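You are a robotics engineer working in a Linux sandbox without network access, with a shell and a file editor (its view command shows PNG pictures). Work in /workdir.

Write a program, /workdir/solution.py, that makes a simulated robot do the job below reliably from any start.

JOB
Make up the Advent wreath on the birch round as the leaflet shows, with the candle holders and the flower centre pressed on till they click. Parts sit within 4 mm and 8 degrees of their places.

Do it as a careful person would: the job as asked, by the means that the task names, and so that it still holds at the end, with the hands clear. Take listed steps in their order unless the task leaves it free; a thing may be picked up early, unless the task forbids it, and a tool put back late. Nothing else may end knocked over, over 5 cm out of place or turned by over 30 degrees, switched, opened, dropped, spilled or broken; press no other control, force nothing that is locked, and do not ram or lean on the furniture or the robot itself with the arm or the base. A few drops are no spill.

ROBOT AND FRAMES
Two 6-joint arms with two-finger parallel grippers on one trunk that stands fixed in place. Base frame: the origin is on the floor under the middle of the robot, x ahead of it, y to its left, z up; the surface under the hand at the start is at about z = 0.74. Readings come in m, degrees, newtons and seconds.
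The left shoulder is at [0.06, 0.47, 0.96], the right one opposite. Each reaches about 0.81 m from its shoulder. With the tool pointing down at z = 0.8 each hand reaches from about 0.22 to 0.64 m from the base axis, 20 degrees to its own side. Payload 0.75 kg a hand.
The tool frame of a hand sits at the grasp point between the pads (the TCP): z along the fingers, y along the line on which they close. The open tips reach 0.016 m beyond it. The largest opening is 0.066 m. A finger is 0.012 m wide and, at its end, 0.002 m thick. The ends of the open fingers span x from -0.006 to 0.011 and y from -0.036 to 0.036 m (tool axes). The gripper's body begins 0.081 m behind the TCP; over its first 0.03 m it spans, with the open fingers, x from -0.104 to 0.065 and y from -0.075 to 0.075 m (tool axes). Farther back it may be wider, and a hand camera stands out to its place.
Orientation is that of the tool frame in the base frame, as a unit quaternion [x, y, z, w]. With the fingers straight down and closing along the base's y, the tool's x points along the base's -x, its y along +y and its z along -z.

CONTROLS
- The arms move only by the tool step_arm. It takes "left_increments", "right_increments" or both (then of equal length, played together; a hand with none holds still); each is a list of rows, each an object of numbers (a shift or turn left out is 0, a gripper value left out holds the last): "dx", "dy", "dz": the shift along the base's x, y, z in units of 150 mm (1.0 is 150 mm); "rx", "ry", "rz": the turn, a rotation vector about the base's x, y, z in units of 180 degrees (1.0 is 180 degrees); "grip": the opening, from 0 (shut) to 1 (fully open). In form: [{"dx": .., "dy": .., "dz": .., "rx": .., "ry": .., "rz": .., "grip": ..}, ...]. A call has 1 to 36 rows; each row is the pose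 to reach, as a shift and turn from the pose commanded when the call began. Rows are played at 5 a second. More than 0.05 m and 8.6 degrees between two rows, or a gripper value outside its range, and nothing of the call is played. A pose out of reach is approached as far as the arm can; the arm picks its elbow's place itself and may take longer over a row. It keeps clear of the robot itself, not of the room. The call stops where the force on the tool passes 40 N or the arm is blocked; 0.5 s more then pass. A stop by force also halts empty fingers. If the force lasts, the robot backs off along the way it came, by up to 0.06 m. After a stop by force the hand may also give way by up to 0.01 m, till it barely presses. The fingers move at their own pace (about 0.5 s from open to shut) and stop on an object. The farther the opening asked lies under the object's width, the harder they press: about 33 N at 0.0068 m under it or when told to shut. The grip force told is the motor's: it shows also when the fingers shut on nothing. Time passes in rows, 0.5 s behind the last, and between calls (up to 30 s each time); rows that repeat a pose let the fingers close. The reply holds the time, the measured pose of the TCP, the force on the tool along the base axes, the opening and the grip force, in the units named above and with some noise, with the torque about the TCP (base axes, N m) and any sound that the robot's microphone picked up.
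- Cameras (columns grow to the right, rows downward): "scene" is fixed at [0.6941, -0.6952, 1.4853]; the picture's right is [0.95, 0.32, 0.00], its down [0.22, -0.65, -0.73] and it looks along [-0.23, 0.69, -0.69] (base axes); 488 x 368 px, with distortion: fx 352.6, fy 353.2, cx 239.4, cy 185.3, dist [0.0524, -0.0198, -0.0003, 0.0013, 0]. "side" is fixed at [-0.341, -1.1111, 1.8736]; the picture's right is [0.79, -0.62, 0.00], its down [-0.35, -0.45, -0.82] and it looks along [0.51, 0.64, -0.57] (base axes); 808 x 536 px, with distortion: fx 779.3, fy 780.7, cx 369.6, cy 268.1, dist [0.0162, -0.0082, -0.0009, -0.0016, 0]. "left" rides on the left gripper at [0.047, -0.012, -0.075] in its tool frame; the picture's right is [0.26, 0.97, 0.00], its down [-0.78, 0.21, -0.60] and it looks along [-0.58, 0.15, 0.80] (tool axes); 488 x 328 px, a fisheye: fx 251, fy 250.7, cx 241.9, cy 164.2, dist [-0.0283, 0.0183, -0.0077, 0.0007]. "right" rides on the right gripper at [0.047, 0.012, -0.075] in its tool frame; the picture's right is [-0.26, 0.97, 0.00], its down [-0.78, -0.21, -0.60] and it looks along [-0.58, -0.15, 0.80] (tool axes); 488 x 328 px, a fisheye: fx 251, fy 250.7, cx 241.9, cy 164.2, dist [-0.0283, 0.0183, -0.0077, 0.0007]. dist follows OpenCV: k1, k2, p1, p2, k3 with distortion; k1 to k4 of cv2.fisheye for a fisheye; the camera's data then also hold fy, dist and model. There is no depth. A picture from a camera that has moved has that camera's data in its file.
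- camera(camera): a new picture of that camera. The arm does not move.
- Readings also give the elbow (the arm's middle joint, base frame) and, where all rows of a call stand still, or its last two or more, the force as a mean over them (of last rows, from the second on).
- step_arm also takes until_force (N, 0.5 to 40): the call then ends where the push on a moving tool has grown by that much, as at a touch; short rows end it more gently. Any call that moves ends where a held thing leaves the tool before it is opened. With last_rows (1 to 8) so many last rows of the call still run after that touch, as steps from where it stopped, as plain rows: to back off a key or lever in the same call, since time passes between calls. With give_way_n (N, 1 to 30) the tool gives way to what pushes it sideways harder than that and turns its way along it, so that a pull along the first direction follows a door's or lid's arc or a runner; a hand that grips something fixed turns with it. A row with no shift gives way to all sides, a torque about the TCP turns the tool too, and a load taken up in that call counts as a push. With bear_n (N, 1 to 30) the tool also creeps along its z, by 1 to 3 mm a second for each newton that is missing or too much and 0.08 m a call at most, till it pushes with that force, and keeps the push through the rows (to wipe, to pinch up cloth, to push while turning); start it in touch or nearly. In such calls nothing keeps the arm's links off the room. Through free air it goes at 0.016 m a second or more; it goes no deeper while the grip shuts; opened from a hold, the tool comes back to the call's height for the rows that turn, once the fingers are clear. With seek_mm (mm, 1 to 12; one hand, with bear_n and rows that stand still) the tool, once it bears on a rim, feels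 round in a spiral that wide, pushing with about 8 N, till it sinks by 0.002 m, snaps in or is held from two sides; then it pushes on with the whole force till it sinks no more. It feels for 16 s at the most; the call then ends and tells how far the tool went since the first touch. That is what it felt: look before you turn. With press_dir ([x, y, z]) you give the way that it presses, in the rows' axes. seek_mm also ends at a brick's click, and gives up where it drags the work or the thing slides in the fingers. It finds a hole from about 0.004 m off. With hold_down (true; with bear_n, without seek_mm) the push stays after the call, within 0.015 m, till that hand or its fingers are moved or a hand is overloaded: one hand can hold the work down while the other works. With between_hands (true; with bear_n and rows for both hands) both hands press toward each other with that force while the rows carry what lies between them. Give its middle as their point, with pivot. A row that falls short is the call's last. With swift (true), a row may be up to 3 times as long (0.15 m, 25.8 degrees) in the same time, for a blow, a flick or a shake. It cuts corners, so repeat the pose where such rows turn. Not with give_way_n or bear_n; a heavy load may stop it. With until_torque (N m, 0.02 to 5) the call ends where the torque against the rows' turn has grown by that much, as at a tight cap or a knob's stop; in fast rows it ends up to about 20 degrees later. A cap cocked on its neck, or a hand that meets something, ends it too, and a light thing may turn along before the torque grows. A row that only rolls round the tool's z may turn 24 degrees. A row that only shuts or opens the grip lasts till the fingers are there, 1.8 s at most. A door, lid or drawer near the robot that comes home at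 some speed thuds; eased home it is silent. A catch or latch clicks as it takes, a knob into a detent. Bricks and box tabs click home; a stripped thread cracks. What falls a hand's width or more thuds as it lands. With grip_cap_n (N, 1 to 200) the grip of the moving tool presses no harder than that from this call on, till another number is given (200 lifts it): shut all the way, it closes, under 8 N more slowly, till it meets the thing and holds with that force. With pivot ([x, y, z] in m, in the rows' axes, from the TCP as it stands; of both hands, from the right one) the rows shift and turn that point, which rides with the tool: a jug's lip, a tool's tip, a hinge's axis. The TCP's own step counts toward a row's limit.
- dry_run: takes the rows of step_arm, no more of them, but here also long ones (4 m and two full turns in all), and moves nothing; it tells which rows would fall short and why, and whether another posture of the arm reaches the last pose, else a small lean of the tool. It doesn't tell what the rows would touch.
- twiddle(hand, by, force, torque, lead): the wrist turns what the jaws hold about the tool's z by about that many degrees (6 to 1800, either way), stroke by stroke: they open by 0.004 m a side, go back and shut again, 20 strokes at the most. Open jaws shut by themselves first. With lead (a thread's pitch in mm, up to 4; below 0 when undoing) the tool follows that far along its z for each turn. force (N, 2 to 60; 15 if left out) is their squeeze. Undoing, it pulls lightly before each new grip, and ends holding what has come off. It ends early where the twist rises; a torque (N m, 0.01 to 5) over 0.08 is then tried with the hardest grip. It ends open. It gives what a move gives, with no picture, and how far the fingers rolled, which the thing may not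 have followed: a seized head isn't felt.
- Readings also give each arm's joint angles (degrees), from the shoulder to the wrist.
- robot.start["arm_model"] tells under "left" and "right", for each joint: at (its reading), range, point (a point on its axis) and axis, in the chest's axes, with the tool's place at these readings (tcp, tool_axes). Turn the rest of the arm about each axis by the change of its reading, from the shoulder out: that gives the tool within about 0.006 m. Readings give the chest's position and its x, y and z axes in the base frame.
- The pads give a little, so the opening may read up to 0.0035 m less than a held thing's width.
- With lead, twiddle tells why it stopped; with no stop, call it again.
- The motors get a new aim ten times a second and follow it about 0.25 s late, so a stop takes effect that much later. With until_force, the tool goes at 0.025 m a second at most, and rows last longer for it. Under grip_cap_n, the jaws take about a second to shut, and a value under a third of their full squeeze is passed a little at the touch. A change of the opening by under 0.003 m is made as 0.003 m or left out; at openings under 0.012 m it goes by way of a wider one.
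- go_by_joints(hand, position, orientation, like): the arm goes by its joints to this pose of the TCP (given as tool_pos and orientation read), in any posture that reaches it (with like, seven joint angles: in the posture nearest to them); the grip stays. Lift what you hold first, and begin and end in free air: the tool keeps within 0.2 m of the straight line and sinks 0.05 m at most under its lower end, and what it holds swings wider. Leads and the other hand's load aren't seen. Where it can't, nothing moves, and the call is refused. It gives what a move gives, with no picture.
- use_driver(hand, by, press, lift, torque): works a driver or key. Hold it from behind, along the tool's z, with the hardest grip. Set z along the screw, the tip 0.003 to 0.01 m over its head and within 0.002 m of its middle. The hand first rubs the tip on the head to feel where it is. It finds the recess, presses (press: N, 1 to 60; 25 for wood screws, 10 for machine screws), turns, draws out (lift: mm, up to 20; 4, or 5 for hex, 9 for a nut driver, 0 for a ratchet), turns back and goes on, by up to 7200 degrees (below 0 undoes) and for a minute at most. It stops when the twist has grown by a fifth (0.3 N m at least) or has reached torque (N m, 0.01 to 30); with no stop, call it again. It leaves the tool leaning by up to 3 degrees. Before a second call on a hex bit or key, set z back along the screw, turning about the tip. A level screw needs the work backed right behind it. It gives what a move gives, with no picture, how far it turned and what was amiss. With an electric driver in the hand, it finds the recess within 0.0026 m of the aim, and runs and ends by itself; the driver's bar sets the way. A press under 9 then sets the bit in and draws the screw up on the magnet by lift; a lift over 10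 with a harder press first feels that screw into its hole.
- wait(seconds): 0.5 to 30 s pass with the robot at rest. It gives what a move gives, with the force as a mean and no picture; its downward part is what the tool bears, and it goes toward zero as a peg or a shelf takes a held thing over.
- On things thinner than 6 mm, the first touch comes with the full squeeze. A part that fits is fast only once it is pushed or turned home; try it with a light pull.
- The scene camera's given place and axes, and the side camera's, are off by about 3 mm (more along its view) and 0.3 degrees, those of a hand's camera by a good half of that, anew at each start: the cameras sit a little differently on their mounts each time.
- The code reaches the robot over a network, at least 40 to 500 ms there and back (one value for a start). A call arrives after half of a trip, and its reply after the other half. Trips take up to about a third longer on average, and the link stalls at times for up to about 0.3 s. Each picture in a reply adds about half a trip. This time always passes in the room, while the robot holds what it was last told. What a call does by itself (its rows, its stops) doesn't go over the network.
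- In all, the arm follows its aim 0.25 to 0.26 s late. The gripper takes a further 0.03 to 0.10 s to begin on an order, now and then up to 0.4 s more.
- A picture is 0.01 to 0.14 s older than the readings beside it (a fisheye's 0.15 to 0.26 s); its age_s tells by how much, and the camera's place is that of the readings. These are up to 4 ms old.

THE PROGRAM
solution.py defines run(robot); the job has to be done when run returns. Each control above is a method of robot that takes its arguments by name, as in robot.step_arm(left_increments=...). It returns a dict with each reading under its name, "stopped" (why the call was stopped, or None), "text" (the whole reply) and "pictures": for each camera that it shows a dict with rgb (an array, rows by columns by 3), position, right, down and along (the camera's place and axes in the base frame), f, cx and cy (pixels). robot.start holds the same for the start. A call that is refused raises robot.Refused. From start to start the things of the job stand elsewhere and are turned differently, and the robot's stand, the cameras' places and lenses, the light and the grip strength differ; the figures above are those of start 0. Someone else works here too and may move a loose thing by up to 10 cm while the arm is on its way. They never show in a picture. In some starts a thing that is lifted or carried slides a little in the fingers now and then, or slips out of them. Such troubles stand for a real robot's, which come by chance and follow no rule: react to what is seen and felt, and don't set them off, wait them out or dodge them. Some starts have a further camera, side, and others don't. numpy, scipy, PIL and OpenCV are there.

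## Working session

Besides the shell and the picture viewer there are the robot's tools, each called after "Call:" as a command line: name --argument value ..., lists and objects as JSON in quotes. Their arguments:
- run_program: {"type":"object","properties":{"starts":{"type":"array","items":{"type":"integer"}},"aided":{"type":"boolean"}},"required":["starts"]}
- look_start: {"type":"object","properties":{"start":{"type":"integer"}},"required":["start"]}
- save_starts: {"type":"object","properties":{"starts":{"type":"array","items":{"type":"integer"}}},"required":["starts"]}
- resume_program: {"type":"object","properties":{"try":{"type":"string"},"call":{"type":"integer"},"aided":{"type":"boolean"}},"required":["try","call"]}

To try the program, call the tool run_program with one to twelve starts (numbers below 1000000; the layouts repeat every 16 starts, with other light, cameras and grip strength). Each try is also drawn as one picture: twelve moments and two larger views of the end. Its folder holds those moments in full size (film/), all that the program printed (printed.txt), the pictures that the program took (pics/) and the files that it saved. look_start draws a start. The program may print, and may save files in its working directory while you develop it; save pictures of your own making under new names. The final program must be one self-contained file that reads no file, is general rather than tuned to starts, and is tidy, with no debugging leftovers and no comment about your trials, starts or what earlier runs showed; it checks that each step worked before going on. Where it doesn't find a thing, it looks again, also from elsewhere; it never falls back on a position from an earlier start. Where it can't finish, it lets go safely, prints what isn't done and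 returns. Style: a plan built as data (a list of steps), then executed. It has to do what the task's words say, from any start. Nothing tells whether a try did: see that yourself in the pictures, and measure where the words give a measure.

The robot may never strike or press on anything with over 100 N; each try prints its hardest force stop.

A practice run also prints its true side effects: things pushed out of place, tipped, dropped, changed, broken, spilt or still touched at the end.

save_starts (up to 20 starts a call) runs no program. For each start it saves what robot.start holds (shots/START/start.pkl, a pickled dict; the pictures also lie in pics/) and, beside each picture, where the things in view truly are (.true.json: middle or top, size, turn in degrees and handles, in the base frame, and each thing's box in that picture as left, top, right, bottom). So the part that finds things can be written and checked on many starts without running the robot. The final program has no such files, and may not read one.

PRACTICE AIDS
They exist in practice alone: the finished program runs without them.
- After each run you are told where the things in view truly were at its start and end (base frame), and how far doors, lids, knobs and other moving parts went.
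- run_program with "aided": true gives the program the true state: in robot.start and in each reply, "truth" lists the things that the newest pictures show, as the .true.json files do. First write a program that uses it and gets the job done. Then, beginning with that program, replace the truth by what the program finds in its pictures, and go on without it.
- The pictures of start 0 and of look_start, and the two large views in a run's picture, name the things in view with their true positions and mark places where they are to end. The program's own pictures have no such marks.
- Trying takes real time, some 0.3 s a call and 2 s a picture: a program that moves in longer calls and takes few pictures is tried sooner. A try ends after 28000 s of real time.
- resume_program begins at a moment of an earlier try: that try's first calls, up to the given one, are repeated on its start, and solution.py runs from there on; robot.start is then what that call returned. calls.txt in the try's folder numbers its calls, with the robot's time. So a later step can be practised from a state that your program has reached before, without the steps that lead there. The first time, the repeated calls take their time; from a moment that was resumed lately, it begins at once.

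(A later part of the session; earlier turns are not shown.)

View /workdir/v/end025.png

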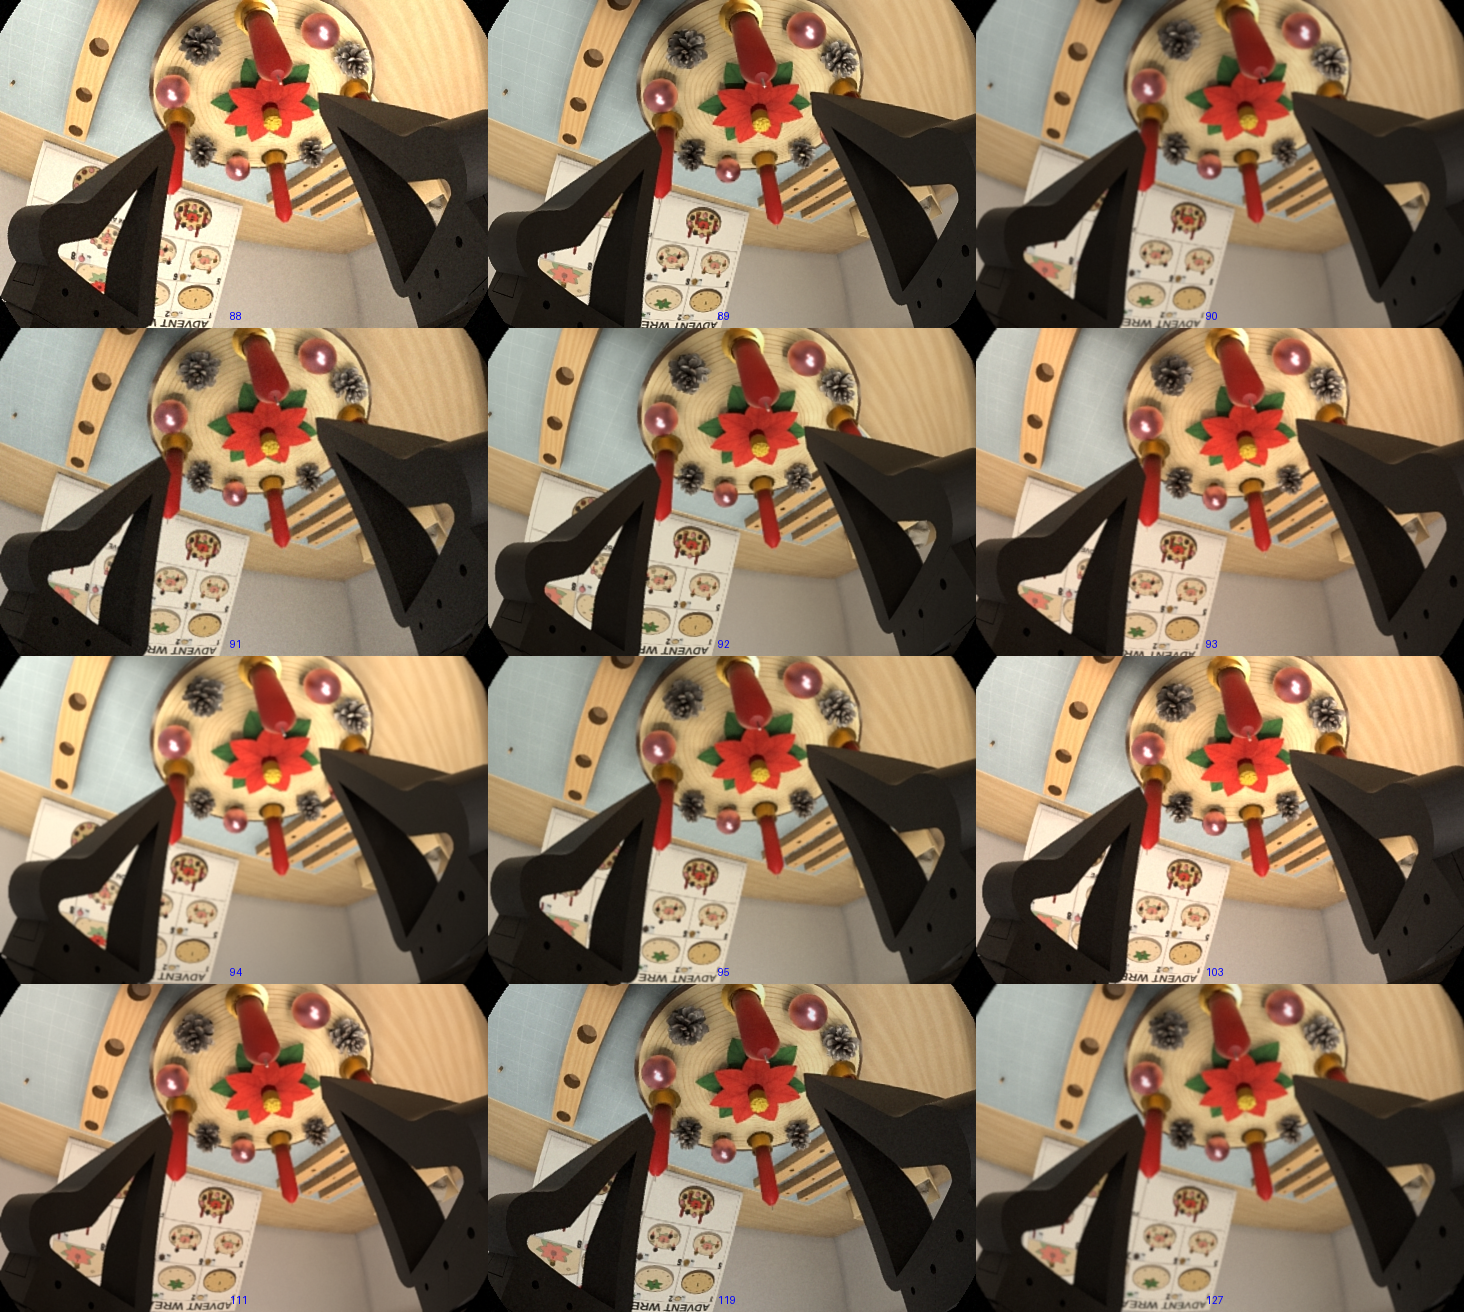

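View /workdir/v/rec025_0.png

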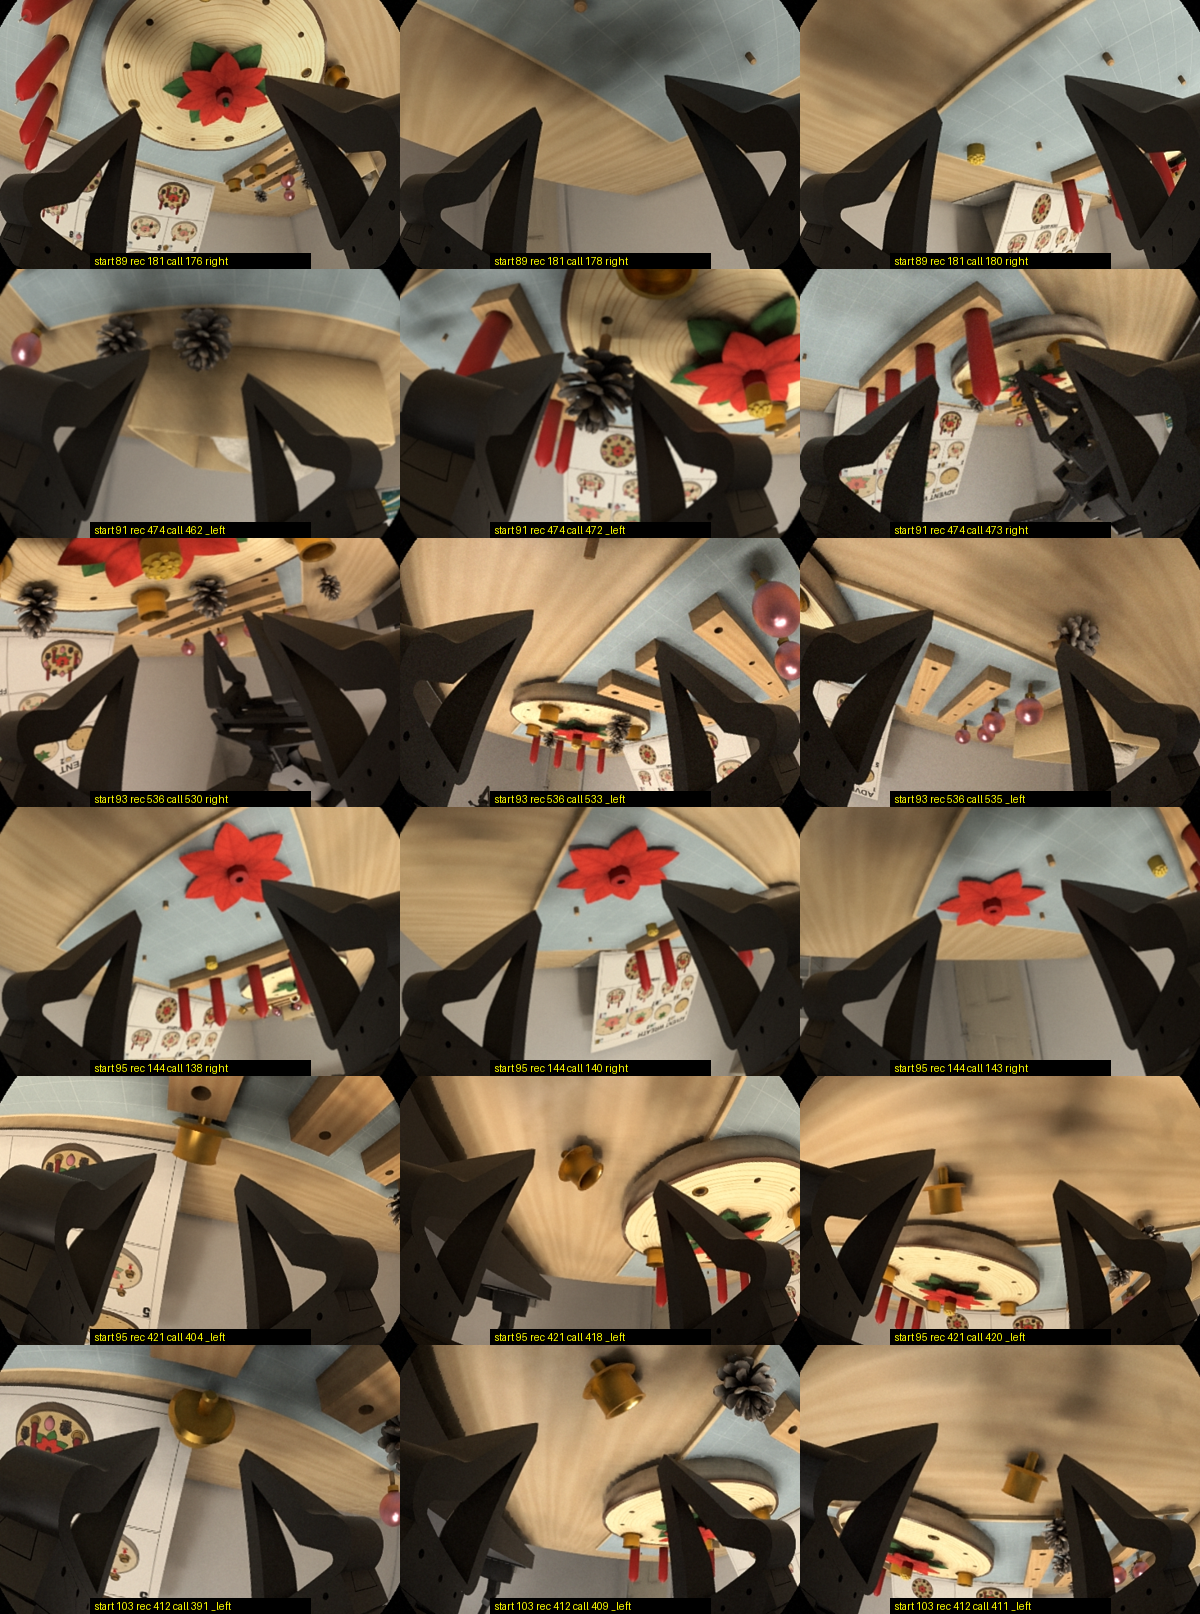

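View /workdir/v/rec025_1.png

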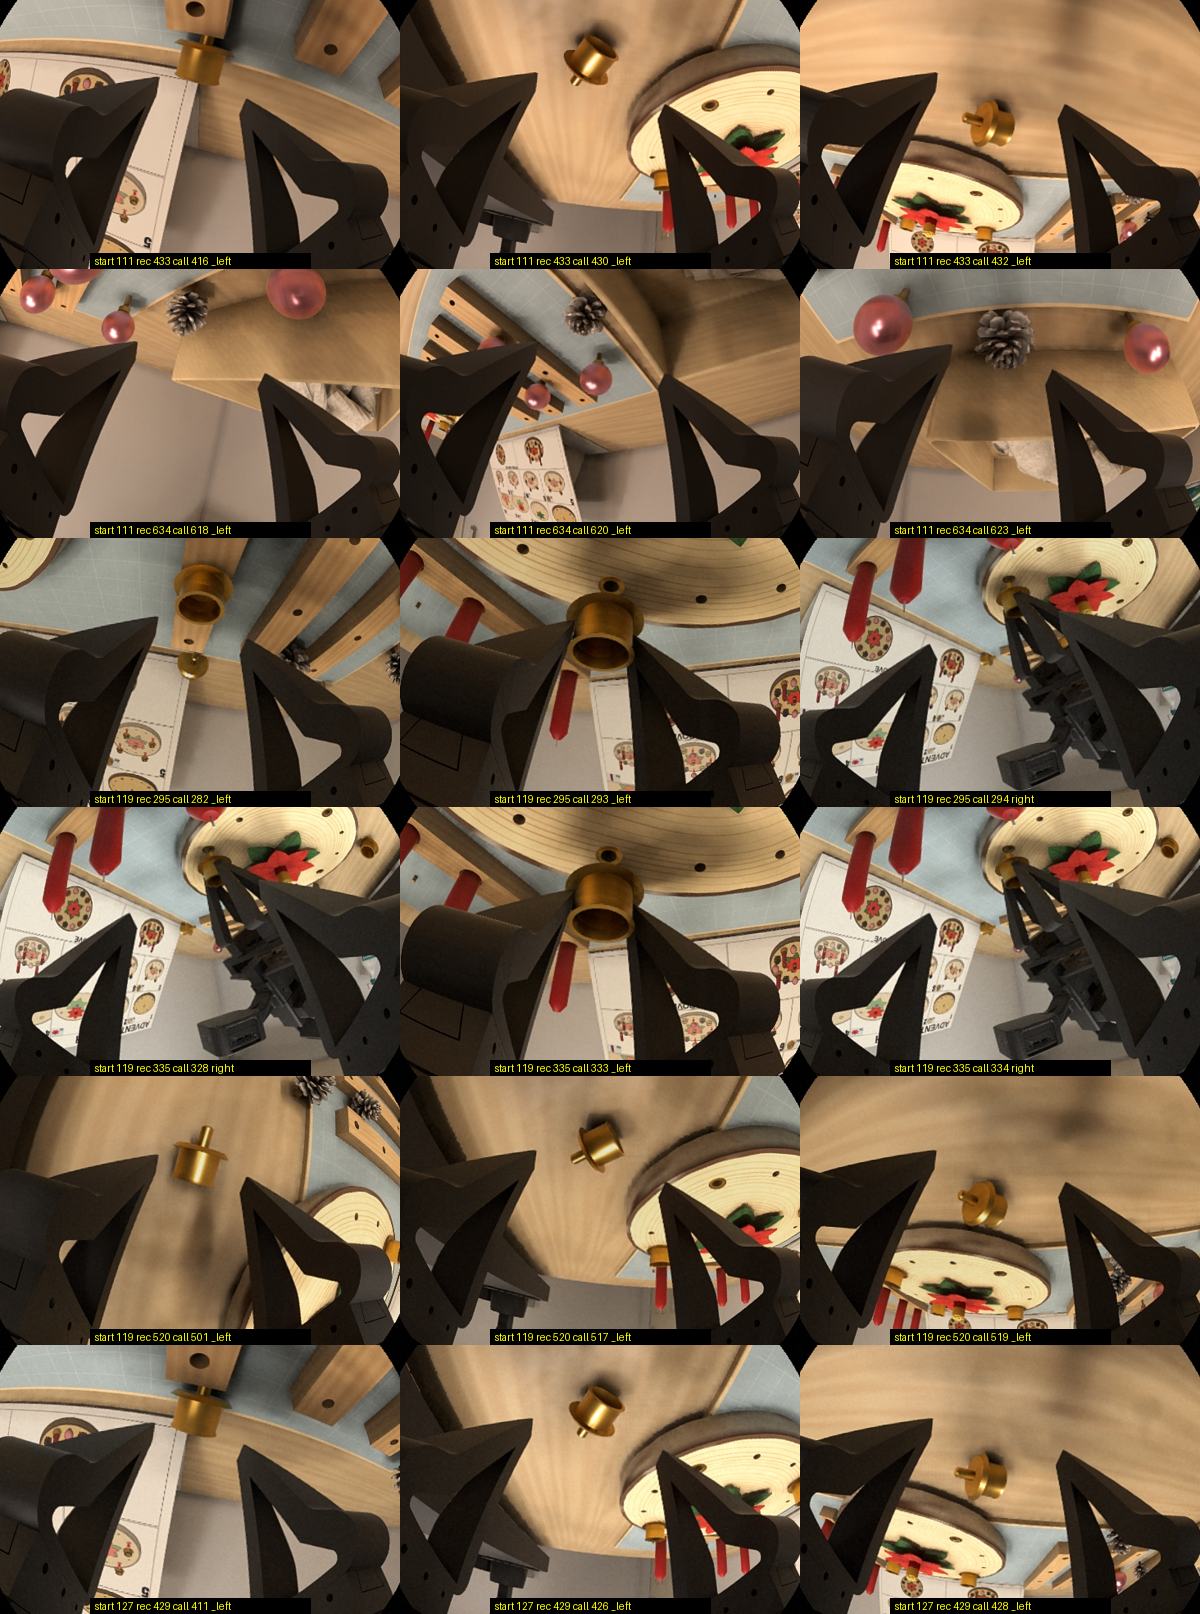

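```bash
cd /workdir; md5sum solution.py
```

```text
7958792efd7ad9612b9685088ab9f643  solution.py
```

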